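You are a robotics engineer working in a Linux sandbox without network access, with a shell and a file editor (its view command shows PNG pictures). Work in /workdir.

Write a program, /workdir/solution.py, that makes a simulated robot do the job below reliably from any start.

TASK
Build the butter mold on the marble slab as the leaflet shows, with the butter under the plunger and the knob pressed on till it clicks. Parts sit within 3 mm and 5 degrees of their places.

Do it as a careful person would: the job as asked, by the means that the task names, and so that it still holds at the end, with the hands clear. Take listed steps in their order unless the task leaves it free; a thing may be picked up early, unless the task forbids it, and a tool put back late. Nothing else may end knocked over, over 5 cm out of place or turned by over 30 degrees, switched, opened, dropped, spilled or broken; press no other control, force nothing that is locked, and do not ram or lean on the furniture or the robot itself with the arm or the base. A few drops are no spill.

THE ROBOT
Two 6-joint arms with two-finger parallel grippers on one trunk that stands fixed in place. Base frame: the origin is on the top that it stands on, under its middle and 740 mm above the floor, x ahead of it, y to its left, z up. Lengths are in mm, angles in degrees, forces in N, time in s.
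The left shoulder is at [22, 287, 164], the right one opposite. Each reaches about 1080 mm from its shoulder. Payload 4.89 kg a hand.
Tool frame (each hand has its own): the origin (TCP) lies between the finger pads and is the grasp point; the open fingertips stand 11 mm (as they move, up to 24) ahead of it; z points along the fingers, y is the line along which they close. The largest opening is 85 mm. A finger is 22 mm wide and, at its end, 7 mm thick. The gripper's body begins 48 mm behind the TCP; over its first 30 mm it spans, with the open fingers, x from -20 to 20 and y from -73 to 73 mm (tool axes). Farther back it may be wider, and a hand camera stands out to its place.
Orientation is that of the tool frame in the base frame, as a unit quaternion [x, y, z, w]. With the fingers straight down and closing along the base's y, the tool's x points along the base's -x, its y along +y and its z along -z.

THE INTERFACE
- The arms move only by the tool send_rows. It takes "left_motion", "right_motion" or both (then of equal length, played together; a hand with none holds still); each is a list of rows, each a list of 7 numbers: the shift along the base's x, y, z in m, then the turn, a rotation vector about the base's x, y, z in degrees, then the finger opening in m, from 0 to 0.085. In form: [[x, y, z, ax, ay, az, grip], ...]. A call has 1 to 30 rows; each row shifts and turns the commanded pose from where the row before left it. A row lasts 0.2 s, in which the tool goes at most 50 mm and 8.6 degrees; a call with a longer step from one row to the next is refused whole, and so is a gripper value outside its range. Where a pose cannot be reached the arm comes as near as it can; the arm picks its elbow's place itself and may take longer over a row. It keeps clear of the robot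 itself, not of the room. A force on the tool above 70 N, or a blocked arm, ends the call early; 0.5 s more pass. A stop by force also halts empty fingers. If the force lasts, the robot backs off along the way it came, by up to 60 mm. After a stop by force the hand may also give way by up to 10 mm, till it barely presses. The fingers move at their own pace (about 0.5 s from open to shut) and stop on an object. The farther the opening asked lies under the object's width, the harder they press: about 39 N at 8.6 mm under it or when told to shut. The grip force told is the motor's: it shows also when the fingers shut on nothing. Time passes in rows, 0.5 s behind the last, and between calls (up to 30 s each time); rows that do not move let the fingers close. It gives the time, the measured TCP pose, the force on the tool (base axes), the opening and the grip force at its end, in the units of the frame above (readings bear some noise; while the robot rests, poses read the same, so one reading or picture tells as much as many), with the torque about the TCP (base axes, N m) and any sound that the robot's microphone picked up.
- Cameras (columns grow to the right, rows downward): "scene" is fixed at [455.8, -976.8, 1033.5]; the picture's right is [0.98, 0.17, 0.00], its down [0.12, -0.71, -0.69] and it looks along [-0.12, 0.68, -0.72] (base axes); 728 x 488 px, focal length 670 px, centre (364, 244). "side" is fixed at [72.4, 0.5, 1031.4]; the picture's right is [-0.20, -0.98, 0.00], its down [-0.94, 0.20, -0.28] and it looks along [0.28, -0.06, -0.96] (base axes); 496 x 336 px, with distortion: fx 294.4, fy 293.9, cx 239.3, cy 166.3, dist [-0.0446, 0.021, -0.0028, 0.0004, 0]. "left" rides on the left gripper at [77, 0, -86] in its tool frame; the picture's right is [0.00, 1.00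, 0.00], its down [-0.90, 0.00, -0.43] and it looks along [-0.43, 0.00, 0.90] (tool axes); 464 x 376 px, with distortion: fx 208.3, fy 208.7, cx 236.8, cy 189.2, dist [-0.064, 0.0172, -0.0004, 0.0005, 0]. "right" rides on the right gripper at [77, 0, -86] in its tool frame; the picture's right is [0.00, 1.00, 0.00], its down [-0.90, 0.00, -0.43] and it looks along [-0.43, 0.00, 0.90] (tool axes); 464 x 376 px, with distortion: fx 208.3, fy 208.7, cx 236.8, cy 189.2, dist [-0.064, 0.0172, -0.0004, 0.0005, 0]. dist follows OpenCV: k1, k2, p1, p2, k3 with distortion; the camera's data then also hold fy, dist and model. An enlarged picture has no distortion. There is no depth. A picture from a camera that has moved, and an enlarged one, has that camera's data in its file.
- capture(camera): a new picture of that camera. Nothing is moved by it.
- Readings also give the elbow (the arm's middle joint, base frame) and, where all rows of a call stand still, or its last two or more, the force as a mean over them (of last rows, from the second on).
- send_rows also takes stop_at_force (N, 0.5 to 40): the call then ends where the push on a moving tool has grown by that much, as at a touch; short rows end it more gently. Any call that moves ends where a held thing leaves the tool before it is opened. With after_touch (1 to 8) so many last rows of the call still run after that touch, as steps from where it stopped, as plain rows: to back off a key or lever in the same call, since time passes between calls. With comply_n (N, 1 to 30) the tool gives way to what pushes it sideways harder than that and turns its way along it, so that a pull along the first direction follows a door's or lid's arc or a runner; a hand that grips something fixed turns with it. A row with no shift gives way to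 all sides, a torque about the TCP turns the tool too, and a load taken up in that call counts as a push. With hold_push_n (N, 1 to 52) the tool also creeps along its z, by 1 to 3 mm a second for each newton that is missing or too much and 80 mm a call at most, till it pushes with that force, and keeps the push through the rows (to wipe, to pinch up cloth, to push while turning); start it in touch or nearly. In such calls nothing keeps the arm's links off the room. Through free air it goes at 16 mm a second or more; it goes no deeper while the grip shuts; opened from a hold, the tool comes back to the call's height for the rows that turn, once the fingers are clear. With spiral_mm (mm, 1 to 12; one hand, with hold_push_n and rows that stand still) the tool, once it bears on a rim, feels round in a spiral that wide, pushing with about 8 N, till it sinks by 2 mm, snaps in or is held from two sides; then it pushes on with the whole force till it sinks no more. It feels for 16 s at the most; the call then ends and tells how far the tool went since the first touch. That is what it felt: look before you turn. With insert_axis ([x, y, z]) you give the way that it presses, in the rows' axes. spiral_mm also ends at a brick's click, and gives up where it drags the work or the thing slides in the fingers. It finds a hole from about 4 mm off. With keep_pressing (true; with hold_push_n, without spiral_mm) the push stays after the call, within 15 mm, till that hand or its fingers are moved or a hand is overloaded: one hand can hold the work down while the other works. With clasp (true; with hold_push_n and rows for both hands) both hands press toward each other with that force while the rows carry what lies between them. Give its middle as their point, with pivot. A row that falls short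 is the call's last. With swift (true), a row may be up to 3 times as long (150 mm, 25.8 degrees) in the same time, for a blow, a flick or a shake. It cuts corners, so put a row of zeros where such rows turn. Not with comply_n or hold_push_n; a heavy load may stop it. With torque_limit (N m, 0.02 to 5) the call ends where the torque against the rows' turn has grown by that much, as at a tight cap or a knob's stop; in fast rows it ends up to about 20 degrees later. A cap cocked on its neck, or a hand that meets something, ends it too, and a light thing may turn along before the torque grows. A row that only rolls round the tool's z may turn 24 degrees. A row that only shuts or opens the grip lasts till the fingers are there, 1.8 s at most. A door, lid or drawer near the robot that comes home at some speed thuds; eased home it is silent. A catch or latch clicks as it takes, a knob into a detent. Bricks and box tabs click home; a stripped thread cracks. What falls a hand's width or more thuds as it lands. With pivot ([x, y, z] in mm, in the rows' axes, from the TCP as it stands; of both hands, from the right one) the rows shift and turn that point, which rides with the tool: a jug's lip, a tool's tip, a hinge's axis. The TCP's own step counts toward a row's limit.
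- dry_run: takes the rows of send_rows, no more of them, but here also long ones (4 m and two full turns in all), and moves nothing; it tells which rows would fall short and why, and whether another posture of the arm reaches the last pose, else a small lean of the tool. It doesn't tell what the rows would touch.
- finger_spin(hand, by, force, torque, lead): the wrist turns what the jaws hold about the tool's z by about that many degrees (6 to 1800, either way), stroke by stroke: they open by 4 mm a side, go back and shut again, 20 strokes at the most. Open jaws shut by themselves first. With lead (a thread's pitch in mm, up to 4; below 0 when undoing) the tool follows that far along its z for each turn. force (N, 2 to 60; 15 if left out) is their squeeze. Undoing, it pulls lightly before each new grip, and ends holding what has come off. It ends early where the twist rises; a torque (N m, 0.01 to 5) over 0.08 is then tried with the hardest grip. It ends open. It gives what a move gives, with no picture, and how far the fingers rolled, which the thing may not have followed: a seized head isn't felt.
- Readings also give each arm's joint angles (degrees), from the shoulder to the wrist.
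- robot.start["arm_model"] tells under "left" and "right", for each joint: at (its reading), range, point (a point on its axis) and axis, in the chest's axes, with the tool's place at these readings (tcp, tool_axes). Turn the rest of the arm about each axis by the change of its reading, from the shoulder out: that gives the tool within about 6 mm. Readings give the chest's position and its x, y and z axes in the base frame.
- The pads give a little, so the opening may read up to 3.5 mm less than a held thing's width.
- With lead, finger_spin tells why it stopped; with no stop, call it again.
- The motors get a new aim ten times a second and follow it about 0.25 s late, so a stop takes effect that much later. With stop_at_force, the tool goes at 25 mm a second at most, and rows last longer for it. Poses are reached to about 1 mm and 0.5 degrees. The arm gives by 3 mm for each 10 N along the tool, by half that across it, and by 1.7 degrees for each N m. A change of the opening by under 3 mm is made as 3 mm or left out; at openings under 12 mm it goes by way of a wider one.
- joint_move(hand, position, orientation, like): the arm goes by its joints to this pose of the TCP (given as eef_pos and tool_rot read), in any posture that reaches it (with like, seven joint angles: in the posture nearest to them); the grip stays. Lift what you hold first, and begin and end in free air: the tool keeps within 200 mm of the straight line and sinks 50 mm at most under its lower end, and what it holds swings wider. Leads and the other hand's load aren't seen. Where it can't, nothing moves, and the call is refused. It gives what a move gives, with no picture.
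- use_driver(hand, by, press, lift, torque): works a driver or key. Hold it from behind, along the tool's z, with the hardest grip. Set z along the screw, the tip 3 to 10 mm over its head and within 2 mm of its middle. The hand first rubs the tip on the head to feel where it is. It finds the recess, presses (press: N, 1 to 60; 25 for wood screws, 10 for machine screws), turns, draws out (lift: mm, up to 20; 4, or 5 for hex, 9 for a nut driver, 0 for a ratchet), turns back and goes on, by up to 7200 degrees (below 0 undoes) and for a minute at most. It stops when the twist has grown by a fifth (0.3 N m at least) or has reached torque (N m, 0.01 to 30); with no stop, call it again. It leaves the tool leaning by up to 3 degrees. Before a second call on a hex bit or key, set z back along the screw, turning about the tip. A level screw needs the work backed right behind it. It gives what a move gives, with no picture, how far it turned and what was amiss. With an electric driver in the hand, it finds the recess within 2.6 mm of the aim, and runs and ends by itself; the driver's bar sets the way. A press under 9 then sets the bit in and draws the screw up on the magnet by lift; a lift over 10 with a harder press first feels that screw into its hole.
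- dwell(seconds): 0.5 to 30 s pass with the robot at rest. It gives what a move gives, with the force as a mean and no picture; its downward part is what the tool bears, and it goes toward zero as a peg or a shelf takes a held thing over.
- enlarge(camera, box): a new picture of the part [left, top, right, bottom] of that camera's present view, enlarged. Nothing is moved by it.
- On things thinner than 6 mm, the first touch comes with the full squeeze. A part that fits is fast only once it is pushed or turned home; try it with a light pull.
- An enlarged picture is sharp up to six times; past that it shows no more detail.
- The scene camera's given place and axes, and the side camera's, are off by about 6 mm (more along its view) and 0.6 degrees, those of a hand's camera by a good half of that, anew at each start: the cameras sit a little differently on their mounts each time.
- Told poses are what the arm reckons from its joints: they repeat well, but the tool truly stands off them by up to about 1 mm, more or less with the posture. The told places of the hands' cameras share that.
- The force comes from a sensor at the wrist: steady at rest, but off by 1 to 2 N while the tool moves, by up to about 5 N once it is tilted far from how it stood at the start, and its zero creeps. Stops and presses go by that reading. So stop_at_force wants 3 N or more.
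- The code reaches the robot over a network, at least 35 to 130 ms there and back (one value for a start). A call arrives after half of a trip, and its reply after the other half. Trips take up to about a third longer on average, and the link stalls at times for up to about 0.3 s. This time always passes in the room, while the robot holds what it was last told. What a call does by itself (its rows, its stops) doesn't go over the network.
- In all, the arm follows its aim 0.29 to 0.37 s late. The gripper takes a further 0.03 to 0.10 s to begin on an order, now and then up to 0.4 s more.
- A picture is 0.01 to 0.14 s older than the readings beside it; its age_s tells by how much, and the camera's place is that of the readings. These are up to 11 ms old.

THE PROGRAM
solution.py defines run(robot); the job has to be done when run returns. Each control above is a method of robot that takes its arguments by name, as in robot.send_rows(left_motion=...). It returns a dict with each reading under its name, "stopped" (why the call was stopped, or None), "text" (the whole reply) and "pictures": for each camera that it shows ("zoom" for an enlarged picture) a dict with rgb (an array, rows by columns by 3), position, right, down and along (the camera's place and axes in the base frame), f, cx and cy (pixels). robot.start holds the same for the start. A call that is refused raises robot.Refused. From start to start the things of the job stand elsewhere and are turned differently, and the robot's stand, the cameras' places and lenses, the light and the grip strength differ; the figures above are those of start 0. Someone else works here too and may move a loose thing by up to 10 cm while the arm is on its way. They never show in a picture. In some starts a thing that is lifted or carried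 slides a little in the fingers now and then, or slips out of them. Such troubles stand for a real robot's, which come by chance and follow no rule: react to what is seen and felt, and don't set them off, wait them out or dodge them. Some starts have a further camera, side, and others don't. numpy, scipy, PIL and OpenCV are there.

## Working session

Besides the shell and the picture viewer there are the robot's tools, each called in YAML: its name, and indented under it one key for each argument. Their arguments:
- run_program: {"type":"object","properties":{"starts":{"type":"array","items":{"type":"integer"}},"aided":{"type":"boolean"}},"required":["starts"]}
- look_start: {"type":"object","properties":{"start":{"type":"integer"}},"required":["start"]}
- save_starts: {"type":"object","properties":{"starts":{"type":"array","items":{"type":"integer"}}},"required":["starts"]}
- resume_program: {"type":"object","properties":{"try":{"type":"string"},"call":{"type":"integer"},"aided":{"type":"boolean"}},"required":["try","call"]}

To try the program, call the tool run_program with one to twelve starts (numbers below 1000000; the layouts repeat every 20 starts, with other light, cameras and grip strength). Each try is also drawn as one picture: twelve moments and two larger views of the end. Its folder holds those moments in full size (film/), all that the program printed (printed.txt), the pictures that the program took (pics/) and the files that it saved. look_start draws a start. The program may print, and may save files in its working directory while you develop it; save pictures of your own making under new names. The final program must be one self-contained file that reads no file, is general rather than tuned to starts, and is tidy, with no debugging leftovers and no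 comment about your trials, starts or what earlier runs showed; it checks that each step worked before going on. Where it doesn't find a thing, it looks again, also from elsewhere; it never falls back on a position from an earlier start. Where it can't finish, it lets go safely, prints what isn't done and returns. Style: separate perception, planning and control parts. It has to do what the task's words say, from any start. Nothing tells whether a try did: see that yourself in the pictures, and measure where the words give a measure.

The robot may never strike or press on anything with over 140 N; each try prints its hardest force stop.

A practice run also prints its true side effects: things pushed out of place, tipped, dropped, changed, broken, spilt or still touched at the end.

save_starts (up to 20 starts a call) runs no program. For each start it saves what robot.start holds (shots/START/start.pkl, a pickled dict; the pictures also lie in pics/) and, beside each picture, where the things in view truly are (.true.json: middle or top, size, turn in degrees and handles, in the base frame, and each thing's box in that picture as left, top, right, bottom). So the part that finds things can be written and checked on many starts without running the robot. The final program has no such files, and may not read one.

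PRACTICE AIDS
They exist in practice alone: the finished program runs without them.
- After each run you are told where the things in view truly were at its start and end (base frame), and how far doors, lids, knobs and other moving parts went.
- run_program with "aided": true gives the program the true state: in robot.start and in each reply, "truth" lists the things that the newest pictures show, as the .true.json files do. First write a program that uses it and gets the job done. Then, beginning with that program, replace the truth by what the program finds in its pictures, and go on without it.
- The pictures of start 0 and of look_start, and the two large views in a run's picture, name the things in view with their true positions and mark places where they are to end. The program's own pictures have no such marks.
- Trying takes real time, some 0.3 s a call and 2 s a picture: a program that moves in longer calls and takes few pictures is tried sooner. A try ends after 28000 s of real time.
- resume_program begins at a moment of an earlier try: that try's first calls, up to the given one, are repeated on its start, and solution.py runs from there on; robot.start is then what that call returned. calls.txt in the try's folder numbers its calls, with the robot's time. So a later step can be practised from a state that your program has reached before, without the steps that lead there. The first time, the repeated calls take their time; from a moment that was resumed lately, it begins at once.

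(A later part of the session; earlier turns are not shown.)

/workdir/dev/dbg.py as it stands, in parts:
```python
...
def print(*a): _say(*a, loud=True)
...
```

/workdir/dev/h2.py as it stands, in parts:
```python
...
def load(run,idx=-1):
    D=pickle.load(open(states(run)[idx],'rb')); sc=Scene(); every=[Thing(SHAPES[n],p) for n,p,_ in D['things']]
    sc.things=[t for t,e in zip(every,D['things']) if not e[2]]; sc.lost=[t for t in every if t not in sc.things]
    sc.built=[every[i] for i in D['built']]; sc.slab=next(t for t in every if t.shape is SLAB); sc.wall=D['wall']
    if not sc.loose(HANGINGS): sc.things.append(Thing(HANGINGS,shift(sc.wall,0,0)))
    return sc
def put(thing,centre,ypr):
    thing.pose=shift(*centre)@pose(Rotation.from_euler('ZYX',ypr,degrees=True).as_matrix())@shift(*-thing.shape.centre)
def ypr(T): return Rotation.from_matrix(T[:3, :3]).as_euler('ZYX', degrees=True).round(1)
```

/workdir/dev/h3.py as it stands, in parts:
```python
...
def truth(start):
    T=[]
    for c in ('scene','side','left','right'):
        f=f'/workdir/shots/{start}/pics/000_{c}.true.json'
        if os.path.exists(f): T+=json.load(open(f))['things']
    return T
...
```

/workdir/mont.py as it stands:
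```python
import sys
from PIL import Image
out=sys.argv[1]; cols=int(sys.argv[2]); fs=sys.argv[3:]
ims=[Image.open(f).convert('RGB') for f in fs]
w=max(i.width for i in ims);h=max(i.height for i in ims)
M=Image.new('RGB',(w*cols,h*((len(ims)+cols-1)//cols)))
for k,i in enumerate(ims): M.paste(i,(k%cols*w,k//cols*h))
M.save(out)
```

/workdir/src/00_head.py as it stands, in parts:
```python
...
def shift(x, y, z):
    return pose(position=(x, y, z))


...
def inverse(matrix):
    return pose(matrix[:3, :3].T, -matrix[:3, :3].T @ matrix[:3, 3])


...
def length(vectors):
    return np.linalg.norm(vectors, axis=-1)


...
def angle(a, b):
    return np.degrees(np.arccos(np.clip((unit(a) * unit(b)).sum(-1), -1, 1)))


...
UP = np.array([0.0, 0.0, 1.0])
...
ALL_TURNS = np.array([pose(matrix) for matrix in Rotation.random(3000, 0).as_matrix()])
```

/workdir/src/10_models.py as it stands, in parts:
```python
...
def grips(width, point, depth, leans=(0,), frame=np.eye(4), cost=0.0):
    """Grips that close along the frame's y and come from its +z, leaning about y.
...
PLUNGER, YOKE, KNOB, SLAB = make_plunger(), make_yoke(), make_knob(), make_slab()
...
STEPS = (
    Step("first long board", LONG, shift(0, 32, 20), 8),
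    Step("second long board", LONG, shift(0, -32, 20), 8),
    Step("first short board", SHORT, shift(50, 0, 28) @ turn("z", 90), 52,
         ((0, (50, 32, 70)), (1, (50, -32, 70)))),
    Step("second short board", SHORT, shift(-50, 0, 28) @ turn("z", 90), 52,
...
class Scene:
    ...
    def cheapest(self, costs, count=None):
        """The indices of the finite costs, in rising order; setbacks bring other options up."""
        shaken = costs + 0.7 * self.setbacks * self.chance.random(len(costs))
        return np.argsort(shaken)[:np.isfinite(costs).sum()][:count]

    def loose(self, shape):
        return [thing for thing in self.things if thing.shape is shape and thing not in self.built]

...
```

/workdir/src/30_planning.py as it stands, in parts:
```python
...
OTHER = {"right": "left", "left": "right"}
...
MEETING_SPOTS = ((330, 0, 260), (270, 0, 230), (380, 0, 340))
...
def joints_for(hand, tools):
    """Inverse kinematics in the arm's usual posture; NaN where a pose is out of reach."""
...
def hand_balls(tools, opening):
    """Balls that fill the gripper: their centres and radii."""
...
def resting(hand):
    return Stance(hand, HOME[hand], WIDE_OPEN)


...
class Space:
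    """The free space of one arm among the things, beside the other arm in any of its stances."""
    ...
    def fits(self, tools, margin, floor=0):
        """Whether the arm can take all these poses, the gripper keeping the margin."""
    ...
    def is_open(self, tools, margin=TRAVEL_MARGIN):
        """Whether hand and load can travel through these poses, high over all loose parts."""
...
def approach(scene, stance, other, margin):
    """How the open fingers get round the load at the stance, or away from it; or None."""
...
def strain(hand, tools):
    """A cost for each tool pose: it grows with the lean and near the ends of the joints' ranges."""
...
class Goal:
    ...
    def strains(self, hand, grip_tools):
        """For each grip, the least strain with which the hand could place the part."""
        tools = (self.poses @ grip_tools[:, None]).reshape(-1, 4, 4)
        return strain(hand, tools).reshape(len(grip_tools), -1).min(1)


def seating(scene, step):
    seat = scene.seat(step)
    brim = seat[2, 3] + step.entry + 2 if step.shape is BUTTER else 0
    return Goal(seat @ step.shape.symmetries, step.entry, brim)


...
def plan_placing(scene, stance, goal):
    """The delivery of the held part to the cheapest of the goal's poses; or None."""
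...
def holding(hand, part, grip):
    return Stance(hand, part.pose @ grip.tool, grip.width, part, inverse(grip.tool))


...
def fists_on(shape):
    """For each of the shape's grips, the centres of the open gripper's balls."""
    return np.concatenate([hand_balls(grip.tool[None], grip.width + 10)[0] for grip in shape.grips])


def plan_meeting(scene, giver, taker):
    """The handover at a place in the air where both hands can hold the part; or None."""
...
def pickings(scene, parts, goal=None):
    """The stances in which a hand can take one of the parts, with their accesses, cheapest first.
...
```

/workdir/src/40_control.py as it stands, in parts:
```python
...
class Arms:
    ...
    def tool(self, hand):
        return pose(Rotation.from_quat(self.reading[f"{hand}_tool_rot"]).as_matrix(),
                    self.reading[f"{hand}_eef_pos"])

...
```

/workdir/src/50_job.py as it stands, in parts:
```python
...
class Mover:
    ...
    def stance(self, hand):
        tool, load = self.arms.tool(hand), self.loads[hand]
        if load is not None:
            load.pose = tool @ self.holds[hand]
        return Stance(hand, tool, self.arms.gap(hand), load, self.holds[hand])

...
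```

View /tmp/a.png

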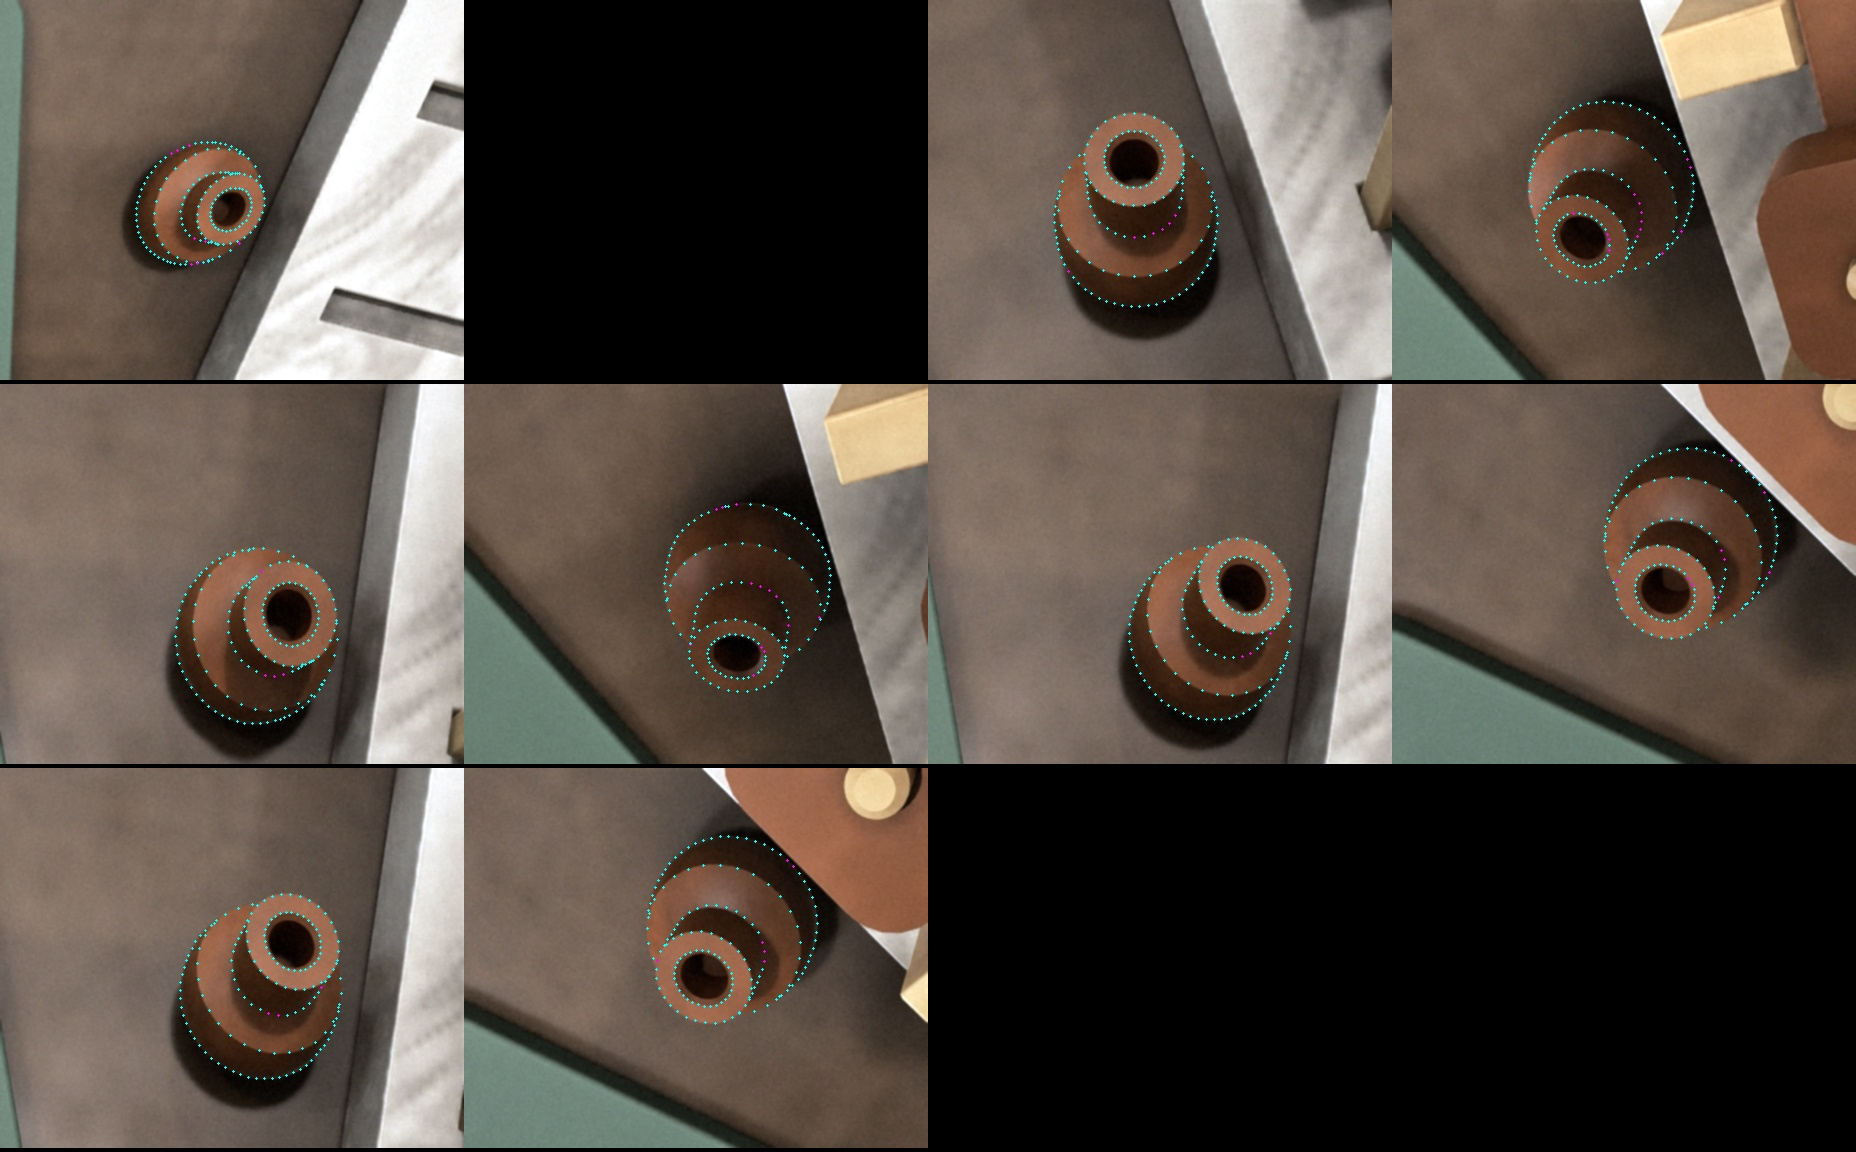

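View /workdir/runs/039_start77/film.png

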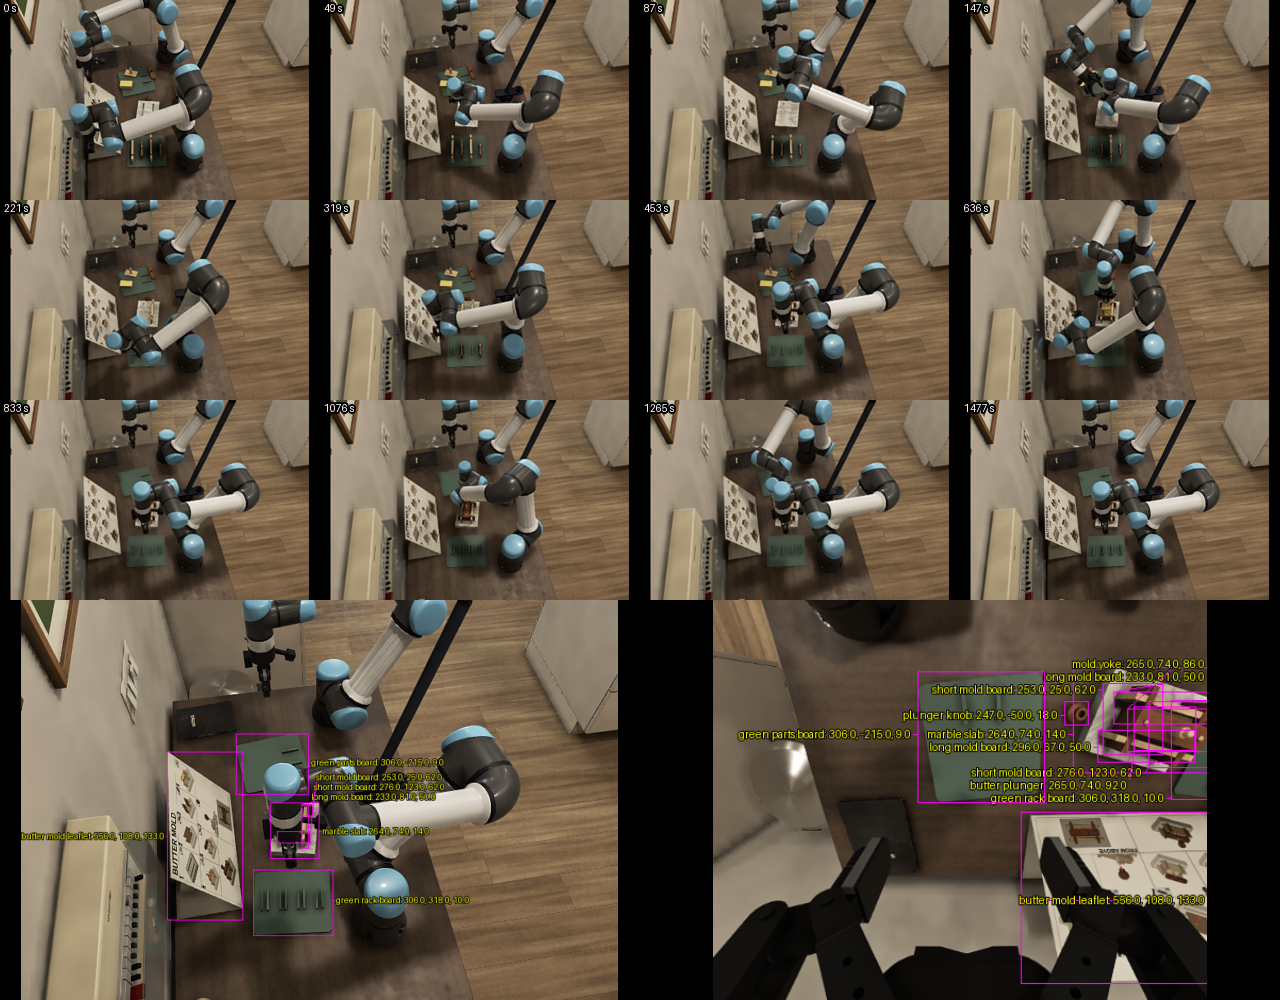

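save_starts:
  starts: [77,57,70,78]

```text
shots/77: start.pkl, pics/000_scene.true.json, pics/000_right.true.json, pics/000_left.true.json, pics/000_side.true.json
shots/57: start.pkl, pics/000_scene.true.json, pics/000_right.true.json, pics/000_left.true.json, pics/000_side.true.json
shots/70: start.pkl, pics/000_scene.true.json, pics/000_right.true.json, pics/000_left.true.json, pics/000_side.true.json
shots/78: start.pkl, pics/000_scene.true.json, pics/000_right.true.json, pics/000_left.true.json, pics/000_side.true.json
```

```bash
cd /workdir && grep -n "knob" runs/039_start70/log.txt | head -40 | cut -c1-200; tail -30 runs/039_start70/log.txt | cut -c1-200; echo; tail -40 runs/039_start78/log.txt | cut -c1-200
```

```text
23:[ 65    95]   fit knob 0.92 [ 143.6 -130.6   23.9] [-1.7  0.7 -3.3] # 23 0.4s spot
159:[315   722]   fit knob 0.93 [ 142.7 -129.3   17.9] [ 1.5  1.8 -0.5] # 76 0.7s locate
160:[315   722] plan_pick ('right', 'knob', array([ 143., -129.,   37.]), 'lean', 1, 'open', 58, '', 'handovers', 0, 'seat lean', 0) 6.7s
162:[318   735]   fit knob 0.00 [ 146.7 -137.3   17.9] [-0.7  2.9 -1.9] # 77 0.1s confirm_unmoved
163:[318   735] Trying again: the knob has moved.
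164:[321   740] gone ['knob'] # 78
165:[327   743]   fit knob 0.71 [ 59.3 -96.8  23.3] [46.8 -0.4 44.9] # 79 0.6s spot
166:[332   758]   fit knob 0.96 [ 59.5 -95.4  18.4] [  0.4   0.1 179.7] # 80 0.7s locate
172:[346   802]   fit knob 0.96 [ 59.5 -95.4  18.7] [ -2.8   0.1 179.8] # 81 0.6s locate
178:[360   843]   fit knob 0.95 [ 59.5 -95.7  18.6] [ -2.8   0.1 179.8] # 82 0.5s locate
184:[374   891]   fit knob 0.95 [ 59.4 -95.6  19. ] [ -3.1   0.1 179.9] # 83 0.6s locate
190:[388   938]   fit knob 0.96 [ 59.5 -95.5  18.6] [ -1.3   0.1 179.8] # 84 0.7s locate
196:[402   986]   fit knob 0.96 [ 59.4 -95.6  18.6] [ -0.4   0.1 179.8] # 85 0.6s locate
202:[416  1032]   fit knob 0.96 [ 59.4 -95.6  18.6] [ -3.7   0.1 179.8] # 86 0.6s locate
208:[430  1073]   fit knob 0.96 [ 59.5 -95.6  18.7] [ -3.4   0.1 179.8] # 87 0.6s locate
214:[444  1118]   fit knob 0.94 [ 59.5 -95.6  18.9] [ -3.4   0.1 179.9] # 88 0.6s locate
220:[458  1160]   fit knob 0.96 [ 59.5 -95.5  18.6] [ -4.    0.1 179.8] # 89 0.6s locate
226:[472  1200]   fit knob 0.94 [ 59.4 -95.2  18.4] [ -0.5  -0.1 179.8] # 90 0.7s locate
233:[480  1236] Not done: the knob is not in its place; the knob is not pressed on.
[420  1050]   feel right free left [-0.79 -0.07 -1.04] F [-0.1  0.5  1.3] 
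[421  1054]   feel right free left [-0.99 -0.17 -0.74] F [ 0.1 -0.1  1.8] 
[421  1054] Trying again: the part is not felt where it was seen.
[430  1073]   fit knob 0.96 [ 59.5 -95.6  18.7] [ -3.4   0.1 179.8] # 87 0.6s locate
[430  1073] plan_pick None 0.6s
[432  1082]   fingers right 20 gap 20.1 N 0.1
[434  1095]   feel right free left [ 0.63 -1.1  -0.49] F [0.4 0.3 1.2] 
[435  1098]   feel right free left [ 0.53 -1.1  -0.99] F [-0.2  0.2  1. ] 
[435  1098] Trying again: the part is not felt where it was seen.
[444  1118]   fit knob 0.94 [ 59.5 -95.6  18.9] [ -3.4   0.1 179.9] # 88 0.6s locate
[444  1118] plan_pick None 0.6s
[446  1127]   fingers right 20 gap 19.5 N 0.1
[448  1137]   feel right free left [-0.02 -0.83 -1.19] F [0.5 0.3 1. ] 
[449  1141]   feel right free left [ 0.18 -0.43 -1.89] F [ 0.5 -0.2  1.8] 
[449  1141] Trying again: the part is not felt where it was seen.
[458  1160]   fit knob 0.96 [ 59.5 -95.5  18.6] [ -4.    0.1 179.8] # 89 0.6s locate
[458  1160] plan_pick None 0.7s
[460  1170]   fingers right 20 gap 20.5 N 0.2
[462  1179]   feel right free left [-0.46 -0.16 -0.19] F [-1.4  0.3  2.2] 
[463  1182]   feel right free left [-0.36  0.04 -1.59] F [-1.6  0.5  3. ] 
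[463  1182] Trying again: the part is not felt where it was seen.
[472  1200]   fit knob 0.94 [ 59.4 -95.2  18.4] [ -0.5  -0.1 179.8] # 90 0.7s locate
[472  1200] plan_pick None 0.8s
[474  1209]   fingers right 20 gap 19.5 N 0.1
[476  1222]   feel right free left [-0.1   0.91 -2.93] F [0.4 1.3 1.2] 
[477  1225]   feel right free left [-0.3   0.61 -1.93] F [1.3 0.5 2.9] 
[477  1225] Trying again: the part is not felt where it was seen.
[477  1225] Stopped: the same step went wrong too often.
[480  1236] Not done: the knob is not in its place; the knob is not pressed on.
[480  1236] END built 7

[136   300]   fit short board 0.82 [384.9 377.4  41.7] [83.6 -0.2 -0.2] # 37 0.1s confirm_unmoved
[137   304]   feel left free left [ 0.93 -1.97  0.94] F [ 0.  -0.3  0.6] 
[138   306]   fingers left 0 gap 10.0 N 36.6
[140   308]       >> send_rows stopped in row 12 (left hand): the held thing left the tool; the commanded pose is now the measured one ['heard: thud']
[141   312] Trying again: the left hand was stopped on its way.
[141   312] Trying again: the short board slipped out of the fingers.
[147   317]   fit short board 0.60 [395.4 240.4  11.3] [-175.2   -0.5  111.7] # 38 1.0s spot
[149   317]   fit short board 0.39 [402. 225.  11.] [10.4  1.6 75.4] # 39 1.4s spot
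[150   317]   fit short board 0.44 [389.4 216.3  33. ] [-3.1 -7.3 78.7] # 40 1.4s spot
[153   325]   fit short board 0.45 [399.4 230.   11. ] [15.1  2.4 84.1] # 41 0.9s spot
[156   328]   fit short board 0.38 [376.8 235.4  11. ] [60.   9.5 90.5] # 42 2.3s spot
[157   328]   fit short board 0.42 [379.2 239.3  11. ] [60.2 13.4 90.1] # 43 2.4s spot
[160   336]   fit short board 0.35 [395.2 215.1  40. ] [ 1.2 -4.7  1.5] # 44 0.9s spot
[163   340]   fit short board 0.57 [396.6 233.6  11.4] [ 5.7  0.9 70.1] # 45 2.3s spot
[166   345]   fit short board 0.55 [383.5 234.2  44.6] [ 24.6 -45.7  75.5] # 46 1.1s spot
[169   350]   fit short board 0.41 [389.6 224.9  26.1] [   7.5    2.3 -115.8] # 47 2.8s spot
[170   350]   fit short board 0.42 [389.7 224.7  26.2] [   7.5    2.2 -115.9] # 48 2.5s spot
[173   363]   fit short board 0.35 [364.7 228.4  61.9] [-18.7 -65.6 -64.5] # 49 1.1s spot
[176   367]   fit short board 0.46 [362.3 206.5  41.9] [-119.8  -30.2  -75. ] # 50 2.8s spot
[177   367]   fit short board 0.42 [313.6 117.8 127.6] [-117.   -42.3  135.2] # 51 2.9s spot
[180   380]   fit short board 0.56 [393.5 224.5  44.5] [ 4.8  1.  58.9] # 52 1.1s spot
[183   384]   fit short board 0.39 [391.9 229.2  26.1] [   7.3    3.  -116.2] # 53 2.7s spot
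[185   394] plan_pick ('right', 'short board', array([280., 385.,  52.]), 'lean', 32, 'open', 30, 'reared', 'handovers', 0, 'seat lean', 30) 12.6s
[189   416]   fit short board 0.84 [276.7 388.8  41.7] [83.5 -0.1  0.1] # 54 1.1s locate
[189   416] plan_pick ('left', 'short board', array([277., 393.,  54.]), 'lean', 9, 'open', 30, '', 'handovers', 0, 'seat lean', 10) 0.2s
[190   419]   fingers left 30 gap 30.5 N 0.1
[192   423]   fit short board 0.77 [276.8 388.5  41.7] [83.5 -0.3  0.2] # 55 0.4s confirm_unmoved
[193   427]   feel left free left [ 1.15  0.79 -0.85] F [-0.1  0.5  0.8] 
[194   428]   fingers left 0 gap 10.0 N 36.8
[198   444]   fit slab 0.80 [338.6 102.2  14. ] [90.7  0.  -0. ] # 56 0.2s confirm_slab
[200   444]   measure short board 0.82 off [ 0.7   0.11 95.39 -0.06  0.48 -0.18] # 57 0.9s 
[201   448]   feel left free left [-0.7   0.13 -0.06] F [-0.6 -0.1 -0.3] 
[203   448]   measure short board 0.81 off [-0.74 -0.03 56.03 -0.27  0.07 -0.23] # 58 0.9s 
[204   450]   feel left free left [-0.71  0.14  0.08] F [-0.6  0.  -0.3] 
[206   459]   feel left stop left [-0.57  0.41 -2.32] F [-0.8  0.   0.3] 
[207   461]   fingers left 30 gap 30.0 N 0.1
[210   463]   measure short board 0.80 off [-0.64 -0.5   0.24 -0.91 -0.12  0.04] # 59 1.5s 
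[210   463] STATE 3 built
[219   479]   fit short board 0.90 [396.4 226.2  17.9] [ 4.8 -0.2 65.1] # 60 1.1s locate
[219   479] plan_pick None 0.1s
```

```bash
cd /workdir/dev && export OMP_NUM_THREADS=1 && python3 -c "
from h3 import *
for s in (77,57,70):
    print(s,{(t['name'],tuple(t['centre']),t.get('yaw'),t.get('tilt')) for t in truth(s) if 'knob' in t['name'] or 'parts' in t['name']})
print([t for t in truth(77) if 'knob' in t['name']][0])
"; cd ..; grep -h "fit knob" runs/0*/log.txt | awk '{print}' | grep -E "179\.|1[0-7][0-9]\.[0-9]\] #" | wc -l; for f in runs/0*/log.txt; do if grep "fit knob" $f | grep locate | grep -qE " -?(17[0-9]|[5-9][0-9]|1[0-6][0-9])\.[0-9]? *\] #"; then echo $f; grep "fit knob" $f | grep locate | head -2; fi; done
```

```text
77 {('plunger knob', (248.0, -51.0, 18.0), 138.0, 180), ('green parts board', (306.0, -215.0, 9.0), -84.0, 0)}
57 {('plunger knob', (248.0, -51.0, 18.0), 138.0, 180), ('green parts board', (306.0, -215.0, 9.0), -84.0, 0)}
70 {('plunger knob', (143.0, -128.0, 18.0), 124.0, 0)}
{'name': 'plunger knob', 'centre': [248.0, -51.0, 18.0], 'size': [38.0, 38.0, 36.0], 'yaw': 138.0, 'tilt': 180, 'foot_top_z': [0.0, 36.0], 'box': [328, 232, 341, 247]}
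30
runs/019_start44/log.txt
[309   653]   fit knob 0.90 [257.9 -68.9  16.7] [-175.6    2.1   74. ] # 66 0.7s locate
runs/025_start52/log.txt
[320   684]   fit knob 0.91 [ 357.7 -141.1   26.4] [  -0.2    8.3 -169.5] # 69 0.6s locate
runs/025_start57/log.txt
[289   629]   fit knob 0.96 [248.1 -50.8  18.5] [ -1.1   0.  179.8] # 59 0.6s locate
runs/033_start64/log.txt
[339   681]   fit knob 0.83 [257.6 -68.9  17. ] [-175.2    0.6   73.1] # 87 0.6s locate
runs/039_start70/log.txt
[315   722]   fit knob 0.93 [ 142.7 -129.3   17.9] [ 1.5  1.8 -0.5] # 76 0.7s locate
[332   758]   fit knob 0.96 [ 59.5 -95.4  18.4] [  0.4   0.1 179.7] # 80 0.7s locate
runs/039_start77/log.txt
[371   800]   fit knob 0.90 [248.4 -51.1  18.1] [  1.1   0.  179.9] # 84 0.7s locate
[388   869]   fit knob 0.91 [248.7 -47.6  18.1] [ -0.3  -0.1 179.9] # 85 0.6s locate
```

```bash
cd /workdir && python3 mont.py /tmp/a.png 2 runs/039_start70/o076* runs/039_start70/o080* runs/039_start78/o060* runs/039_start70/o078*; ls runs/039_start70/film
```

```text
00_0s.png
01_47s.png
02_93s.png
03_134s.png
04_203s.png
05_294s.png
06_369s.png
07_512s.png
08_741s.png
09_917s.png
10_1081s.png
11_1237s.png
```

View /tmp/a.png

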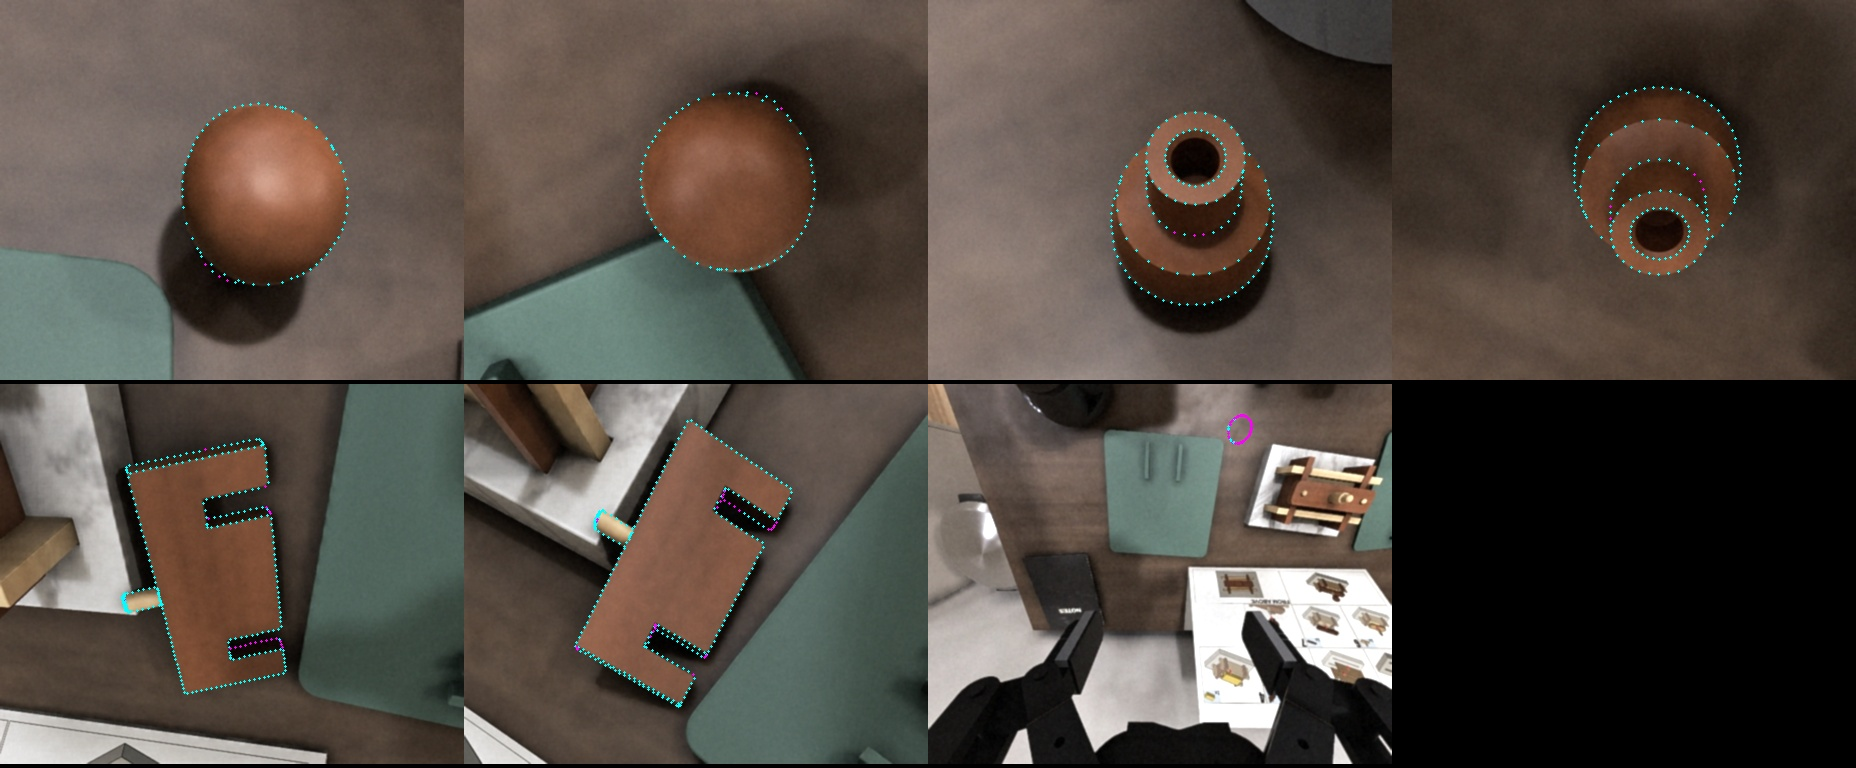

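```bash
cd /workdir && grep -A22 "STATE 7" runs/025_start57/log.txt | cut -c1-200; cd dev; cat > t30.py <<'E'
from h2 import *
sc=load('039_start77'); k=sc.loose(KNOB)[0]; put(k,(248.4,-51.1,18.1),(1.1,0,179.9))
goal=seating(sc,STEPS[7])
t=time.time()
P=list(itertools.islice(pickings(sc,[k]),12)); print(time.time()-t)
for st,w in P: print(st.hand, ypr(inverse(st.hold)), angle(st.tool[:3,2],-UP), w.opening, w.other.tool[2,3])
st=P[0][0]
shape, hand = KNOB, OTHER[st.hand]
centres, radii = hand_balls(inverse(st.hold)[None], st.opening + 10)
gaps = (length(fists_on(shape)[:, :, None] - centres) - radii - radii[:, None]).min((1, 2))
print((gaps>0).sum(), gaps.max())
costs = np.where(gaps > 0, shape.grip_costs + (10 - gaps).clip(min=0) / 3, np.inf)
t=time.time(); S_=goal.strains(hand, shape.grip_tools); print(time.time()-t)
idx=sc.cheapest(costs+S_,40); print(len(idx))
for i in idx[:6]:
    taker=holding(hand,k,shape.grips[i]); t=time.time(); r=plan_placing(sc,taker,goal); t1=time.time()-t
    t=time.time(); m=r and plan_meeting(sc,st,taker); print(i,gaps[i],costs[i],S_[i],bool(r),bool(m),t1,time.time()-t)
E
export OMP_NUM_THREADS=1; python3 t30.py
```

```text
[280   608] STATE 7 built
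[289   629]   fit knob 0.96 [248.1 -50.8  18.5] [ -1.1   0.  179.8] # 59 0.6s locate
[289   629] plan_pick ('right', 'knob', array([248., -51.,  25.]), 'lean', 0, 'open', 51, '', 'handovers', 1, 'seat lean', 29) 36.6s
[290   660]   fingers right 51 gap 51.1 N 0.0
[292   663]   fit knob 0.91 [247.8 -50.7  18.6] [ -1.4   0.1 179.8] # 60 0.1s confirm_unmoved
[293   668]   feel right free left [-0.11 -0.8   0.29] F [0.1 0.2 0.7] 
[294   670]   fingers right 28 gap 37.7 N 26.0
[297   678]   fingers left 58 gap 58.1 N 0.0
[300   682]   measure knob 0.77 off [ 0.1  -0.08  0.58  0.03 -1.62  0.  ] # 61 0.5s 
[301   686]   feel left free left [ 0.54  0.1  -0.29] F [-6.5  1.3  0. ] 
[302   687]   fingers left 28 gap 37.2 N 28.5
[303   689]   fingers right 58 gap 58.3 N 0.1
[306   697] HANDOVER done
[310   708]   measure knob 0.80 off [ 3.95  2.45 42.36  5.96 -5.12 -0.  ] # 62 0.9s 
[310   708] Trying again: the knob has slid in the fingers.
[315   722]   measure knob 0.94 off [-1.88 -3.51 43.34 -6.01  5.5  -0.  ] # 63 0.9s 
[315   722] Trying again: the knob has slid in the fingers.
[320   735]   measure knob 0.94 off [-1.04 -0.26 41.65 -0.36 -0.01  0.  ] # 64 0.9s 
[321   738]   feel left free left [-0.4   0.12  0.52] F [0.  1.  0.2] 
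[323   738]   measure knob 0.89 off [-0.16 -0.24 13.56 -0.27  0.28  0.  ] # 65 0.8s 
[324   740]   feel left free left [-0.35  0.05 -0.  ] F [-0.1  0.6 -0.5] 
[325   743]   feel left stop left [-0.78 -0.26 -3.4 ] F [0.1 0.5 1. ] 
[326   744]   fingers left 57.2 gap 57.6 N 0.0
1.2246696949005127
right [135.  -0.   0.] 0.10000000000019954 51 350.0
right [120.  -0.   0.] 0.10000000000019954 58 350.0
right [105.  -0.  -0.] 0.10000000000019954 58 350.0
right [90. -0.  0.] 0.10000000000019954 58 350.0
right [75. -0.  0.] 0.10000000000019954 58 350.0
right [-105.    0.    0.] 0.10000000000019954 58 350.0
right [-90.   0.   0.] 0.10000000000019954 58 350.0
right [-75.   0.   0.] 0.10000000000019954 58 350.0
left [-105.    0.    0.] 0.10000000000019954 58 350.0
left [-90.   0.   0.] 0.10000000000019954 58 350.0
left [-75.   0.   0.] 0.10000000000019954 58 350.0
left [-60.   0.   0.] 0.10000000000019954 58 350.0
90 18.724942376303282
0.20848703384399414
40
167 18.724942376303282 0.0 0.011163773960935782 True False 0.04881906509399414 1.090785264968872
166 18.724942376303282 0.0 0.011163773960935803 True False 0.051218271255493164 1.0995638370513916
118 12.872027607305512 0.0 0.011163773960935814 True False 0.051908254623413086 0.5726251602172852
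215 12.872027607305512 0.0 0.011163773960935843 True False 0.04904961585998535 1.106180191040039
119 12.872027607305512 0.0 0.011163773960935845 True False 0.050101280212402344 0.46050381660461426
214 12.872027607305512 0.0 0.011163773960935878 True False 0.05596137046813965 1.6469054222106934
```

```bash
cd /workdir/dev; cat > t31.py <<'E'
from h2 import *
sc=load('039_start77'); k=sc.loose(KNOB)[0]; put(k,(248.4,-51.1,18.1),(1.1,0,179.9))
print(sc.wall,[ (str(t),t.centre) for t in sc.things])
goal=seating(sc,STEPS[7])
giver,w=next(pickings(sc,[k]))
taker=holding('left',k,KNOB.grips[167])
middle = shift(*-giver.load.shape.centre)
places = np.concatenate([shift(*spot) @ ALL_TURNS @ middle for spot in MEETING_SPOTS])
costs = sum(strain(stance.hand, places @ inverse(stance.hold)) for stance in (giver, taker))
print(np.isfinite(costs).sum())
for index in sc.cheapest(costs, 40):
    one, two = (replace(stance, tool=places[index] @ inverse(stance.hold)) for stance in (giver, taker))
    taking = approach(sc, two, one, 3)
    giving = approach(sc, one, two, 3)
    op=[Space(sc, stance, [resting(OTHER[stance.hand])]).is_open(stance.tool) for stance in (one, two)]
    ft=[Space(sc, stance, [resting(OTHER[stance.hand])]).fits(stance.tool,14,62) for stance in (one, two)]
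    print(index//3000, round(costs[index],1), one.tool[:3,2], bool(taking), bool(giving), op, ft, joints_for('right',one.tool)[0].round(), joints_for('left',two.tool)[0].round())
E
export OMP_NUM_THREADS=1; python3 t31.py
```

```text
635.0 [('camera post', array([-162.5,    0. ,  450. ])), ('leaflet', array([556.5, 108. , 134. ])), ('things on the wall', array([580.,   0., 700.])), ('slab', array([265.48,  74.04,  14.  ])), ('long board', array([296.98,  66.92,  50.15])), ('long board', array([234.31,  81.15,  49.93])), ('short board', array([254.35,  25.09,  62.13])), ('short board', array([277.06, 123.29,  62.03])), ('butter', array([266.67,  74.04,  43.04])), ('plunger', array([266.19,  74.07,  92.06])), ('knob', array([248.4, -51.1,  18.1])), ('rack', array([303.6 , 319.54,  10.  ])), ('tray', array([ 306.56, -214.7 ,    9.  ])), ('yoke', array([266.14,  74.56,  86.46]))]
161
2 6.3 [ 0.96  0.23 -0.15] False True [True, False] [True, False] [ 56.  10. 130. 219. 132.   0.] [21. 44. 57.  0. 56. 76.]
2 6.3 [ 0.9   0.41 -0.14] False True [True, False] [True, False] [ 49.   7. 136. 224. 115. -77.] [17. 38. 66.  4. 49.  2.]
2 6.3 [ 0.9   0.42 -0.11] False True [True, False] [True, False] [ 49.   8. 136. 226. 114.   1.] [17. 37. 67.  5. 48. 82.]
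0 6.3 [ 0.9   0.42 -0.11] False True [True, False] [True, False] [ 57.  21. 140. 244. 122.   2.] [19. 35. 82. 19. 47. 82.]
2 6.3 [ 0.85  0.53 -0.01] False True [True, False] [True, False] [ 43.  11. 139. 239. 101. -72.] [15. 30. 73. 13. 43. 17.]
2 6.3 [ 0.9   0.44 -0.  ] False True [True, False] [True, False] [ 48.  13. 136. 239. 112. -17.] [17. 33. 68. 11. 47. 73.]
2 6.3 [0.89 0.45 0.04] False True [True, False] [True, False] [ 48.  15. 136. 244. 111. -83.] [16. 32. 69. 14. 47. 10.]
2 6.3 [0.92 0.39 0.08] False True [True, False] [True, False] [ 51.  18. 134. 247. 118. -14.] [18. 33. 66. 15. 50. 82.]
2 6.3 [-0.84  0.54  0.05] True False [False, True] [False, True] [ 15.  30.  75.  11.  42. -44.] [ 43.   7. 141. 235. 101.  49.]
1 6.3 [-0.48 -0.87  0.11] False False [True, False] [True, False] [52. 53. 54. 11. 99. 19.] [ 71.  37.  74.  31. 138. -79.]
2 6.3 [-0.92  0.36  0.14] True False [False, True] [False, True] [ 19.  38.  65.   3.  50. -79.] [ 53.   7. 135. 223. 121.  22.]
0 6.3 [-0.92  0.36  0.14] False False [False, True] [False, True] [ 20.  37.  81.  17.  48. -80.] [ 61.  20. 140. 239. 129.  24.]
2 6.4 [ 0.83  0.56 -0.01] False True [True, False] [True, False] [ 42.  10. 140. 239.  97. -67.] [14. 29. 75. 13. 42. 22.]
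2 6.4 [-0.97  0.18  0.16] True False [False, True] [False, True] [ 22.  44.  56.  -1.  58. -84.] [ 59.  10. 129. 215. 138.  23.]
2 6.4 [ 0.87  0.47 -0.13] False True [True, False] [True, False] [ 46.   5. 138. 225. 108.  14.] [16. 36. 70.  5. 46. 94.]
2 6.4 [ 0.82  0.57 -0.1 ] False True [True, False] [True, False] [ 41.   5. 140. 230.  96. -63.] [14. 32. 75.  8. 41. 20.]
2 6.4 [-0.87  0.49  0.08] True False [False, True] [False, True] [16. 33. 72.  8. 44. 12.] [ 46.   6. 140. 231. 106. 108.]
2 6.4 [ 0.97  0.2  -0.16] False True [True, False] [True, False] [  57.   11.  129.  217.  135. -100.] [ 21.  45.  55.  -1.  57. -24.]
2 6.4 [0.92 0.39 0.02] False True [True, False] [True, False] [ 51.  15. 135. 241. 117.  22.] [ 18.  35.  66.  12.  49. 113.]
2 6.5 [-0.83  0.55  0.08] True False [False, True] [False, True] [15. 31. 75.  9. 41. -6.] [ 42.   5. 141. 231.  99.  90.]
2 6.5 [0.87 0.5  0.05] False True [True, False] [True, False] [ 45.  14. 138. 245. 105.  25.] [ 15.  30.  72.  16.  45. 119.]
1 6.5 [-0.23 -0.97  0.11] False False [False, False] [False, False] [ 57.  53.  55.  11. 109. 126.] [ 66.  43.  65.  25. 127.  29.]
2 6.6 [ 0.97  0.18 -0.16] False True [True, False] [True, False] [  58.   11.  128.  215.  137. -120.] [ 22.  46.  54.  -2.  58. -46.]
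2 6.6 [ 0.98  0.17 -0.08] False True [True, False] [True, False] [  58.   15.  128.  226.  138. -126.] [ 22.  44.  54.   2.  58. -44.]
0 6.6 [-0.91  0.39  0.11] False False [False, True] [False, True] [20. 35. 82. 19. 47. 35.] [ 60.  21. 140. 243. 126. 135.]
2 6.6 [ 0.86  0.52 -0.04] False True [True, False] [True, False] [  44.    9.  139.  235.  103. -129.] [ 15.  32.  72.  11.  44. -42.]
1 6.6 [-0.27 -0.96  0.  ] False False [False, False] [False, False] [ 56.  50.  56.  16. 108. 131.] [ 67.  45.  64.  20. 129.  41.]
2 6.6 [ 0.89  0.45 -0.11] False True [True, False] [True, False] [ 48.   7. 137. 227. 111.  46.] [ 17.  36.  68.   6.  47. 127.]
2 6.6 [0.92 0.39 0.03] False True [True, False] [True, False] [  51.   16.  134.  243.  117. -139.] [ 18.  34.  66.  12.  49. -47.]
2 6.6 [-0.92  0.38 -0.04] False False [False, True] [False, True] [  19.   33.   67.   13.   49. -137.] [ 52.  16. 135. 244. 120. -51.]
1 6.6 [-0.38 -0.92  0.02] False False [False, False] [False, False] [ 54.  51.  55.  14. 103. 143.] [ 69.  43.  68.  23. 133.  51.]
1 6.7 [ 0.9   0.42 -0.11] False False [True, False] [True, False] [ 68.  27. 141. 249. 133.   4.] [21. 32. 94. 26. 45. 82.]
2 6.7 [ 0.92  0.36 -0.13] False True [True, False] [True, False] [ 52.   8. 134. 224. 120.  68.] [ 18.  39.  64.   3.  51. 147.]
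1 6.7 [ 0.87  0.45 -0.17] False True [True, False] [True, False] [ 66.  23. 144. 244. 128. -13.] [20. 33. 95. 23. 44. 58.]
1 6.7 [ 0.26 -0.96 -0.12] False False [False, False] [False, False] [ 66.  40.  69.  28. 129. 149.] [ 57.  55.  51.   9. 108.  67.]
1 6.8 [-0.55 -0.84  0.02] False False [True, False] [True, False] [50. 51. 55. 15. 96. -1.] [ 72.  39.  75.  26. 141. -92.]
1 6.9 [-0.11 -0.99  0.03] False False [False, False] [False, False] [  59.   50.   57.   15.  114. -135.] [ 64.  47.  60.  19. 122. 134.]
2 7.0 [-0.82  0.57 -0.05] True False [False, True] [False, True] [  15.   27.   77.   18.   41. -145.] [ 42.  12. 141. 247.  97. -59.]
0 7.0 [ 0.97  0.2  -0.16] False False [False, False] [False, False] [ 64.  22. 134. 231. 142. -97.] [ 23.  42.  72.  13.  56. -25.]
2 7.0 [-0.98  0.18 -0.05] False False [False, True] [False, True] [ 22.  39.  57.   9.  57. 126.] [  59.   21.  127.  242.  139. -149.]
```

```bash
cd /workdir/dev && export OMP_NUM_THREADS=1 && ls ../shots | sort -n | tr '\n' ' '; python3 -c "
from h3 import *
for s in range(20):
    T={}
    for t in truth(s): T[t['name']+str(t['centre'])]=t
    print(s,[(t['name'][:14],t['centre'],t['tilt']) for t in T.values() if t.get('tilt') or 'knob' in t['name']])
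print({t['name'] for s in range(20) for t in truth(s)})
"; cd ..; python3 mont.py /tmp/a.png 2 shots/70/pics/000_scene.png shots/70/pics/000_side.png shots/77/pics/000_scene.png shots/78/pics/000_scene.png
```

```text
0 1 2 3 4 5 6 7 8 9 10 11 12 13 14 15 16 17 18 19 21 40 41 42 43 44 45 46 47 48 49 50 51 52 53 54 55 56 57 58 59 70 77 78 0 [('butter plunger', [449.0, -412.0, 39.0], 15), ('mold yoke', [208.0, -354.0, 13.0], 9), ('plunger knob', [322.0, -252.0, 26.0], 0)]
1 [('butter plunger', [393.0, -273.0, 40.0], 9), ('plunger knob', [356.0, -89.0, 26.0], 0)]
2 [('butter plunger', [299.0, -295.0, 41.0], 9), ('plunger knob', [261.0, -143.0, 26.0], 0)]
3 [('mold yoke', [204.0, -284.0, 16.0], 18), ('plunger knob', [234.0, -145.0, 26.0], 0)]
4 [('mold yoke', [195.0, -170.0, 22.0], 14), ('plunger knob', [257.0, -69.0, 17.0], 74)]
5 [('plunger knob', [294.0, -120.0, 26.0], 0)]
6 [('plunger knob', [276.0, -170.0, 26.0], 0)]
7 [('plunger knob', [288.0, -229.0, 26.0], 0)]
8 [('cold butter bl', [262.0, -102.0, 22.0], 14), ('mold yoke', [121.0, -235.0, 10.0], 5), ('plunger knob', [271.0, -172.0, 26.0], 0)]
9 [('plunger knob', [299.0, -104.0, 26.0], 0)]
10 [('mold yoke', [96.0, -281.0, 15.0], 8), ('plunger knob', [143.0, -128.0, 18.0], 0)]
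11 [('butter plunger', [421.0, -370.0, 40.0], 8), ('plunger knob', [339.0, -118.0, 18.0], 0)]
12 [('plunger knob', [247.0, -99.0, 26.0], 0)]
13 [('butter plunger', [297.0, -320.0, 40.0], 8), ('mold yoke', [136.0, -188.0, 11.0], 4), ('plunger knob', [304.0, -189.0, 26.0], 0)]
14 [('mold yoke', [152.0, -200.0, 11.0], 7), ('plunger knob', [248.0, -81.0, 18.0], 0)]
15 [('mold yoke', [189.0, -295.0, 22.0], 25), ('plunger knob', [405.0, -329.0, 26.0], 0)]
16 [('mold yoke', [171.0, -243.0, 19.0], 16), ('plunger knob', [270.0, -169.0, 26.0], 0)]
17 [('mold yoke', [192.0, -278.0, 12.0], 19), ('plunger knob', [248.0, -51.0, 18.0], 180)]
18 [('mold yoke', [254.0, -261.0, 14.0], 7), ('plunger knob', [260.0, -53.0, 26.0], 0)]
19 [('mold yoke', [165.0, -240.0, 12.0], 12), ('plunger knob', [182.0, -76.0, 18.0], 0)]
{'cold butter block', 'butter plunger', 'plunger knob', 'green parts board', 'marble slab', 'notebook', 'long mold board', 'butter mold leaflet', 'green rack board', 'ball of twine', 'short mold board', 'mold yoke'}
```

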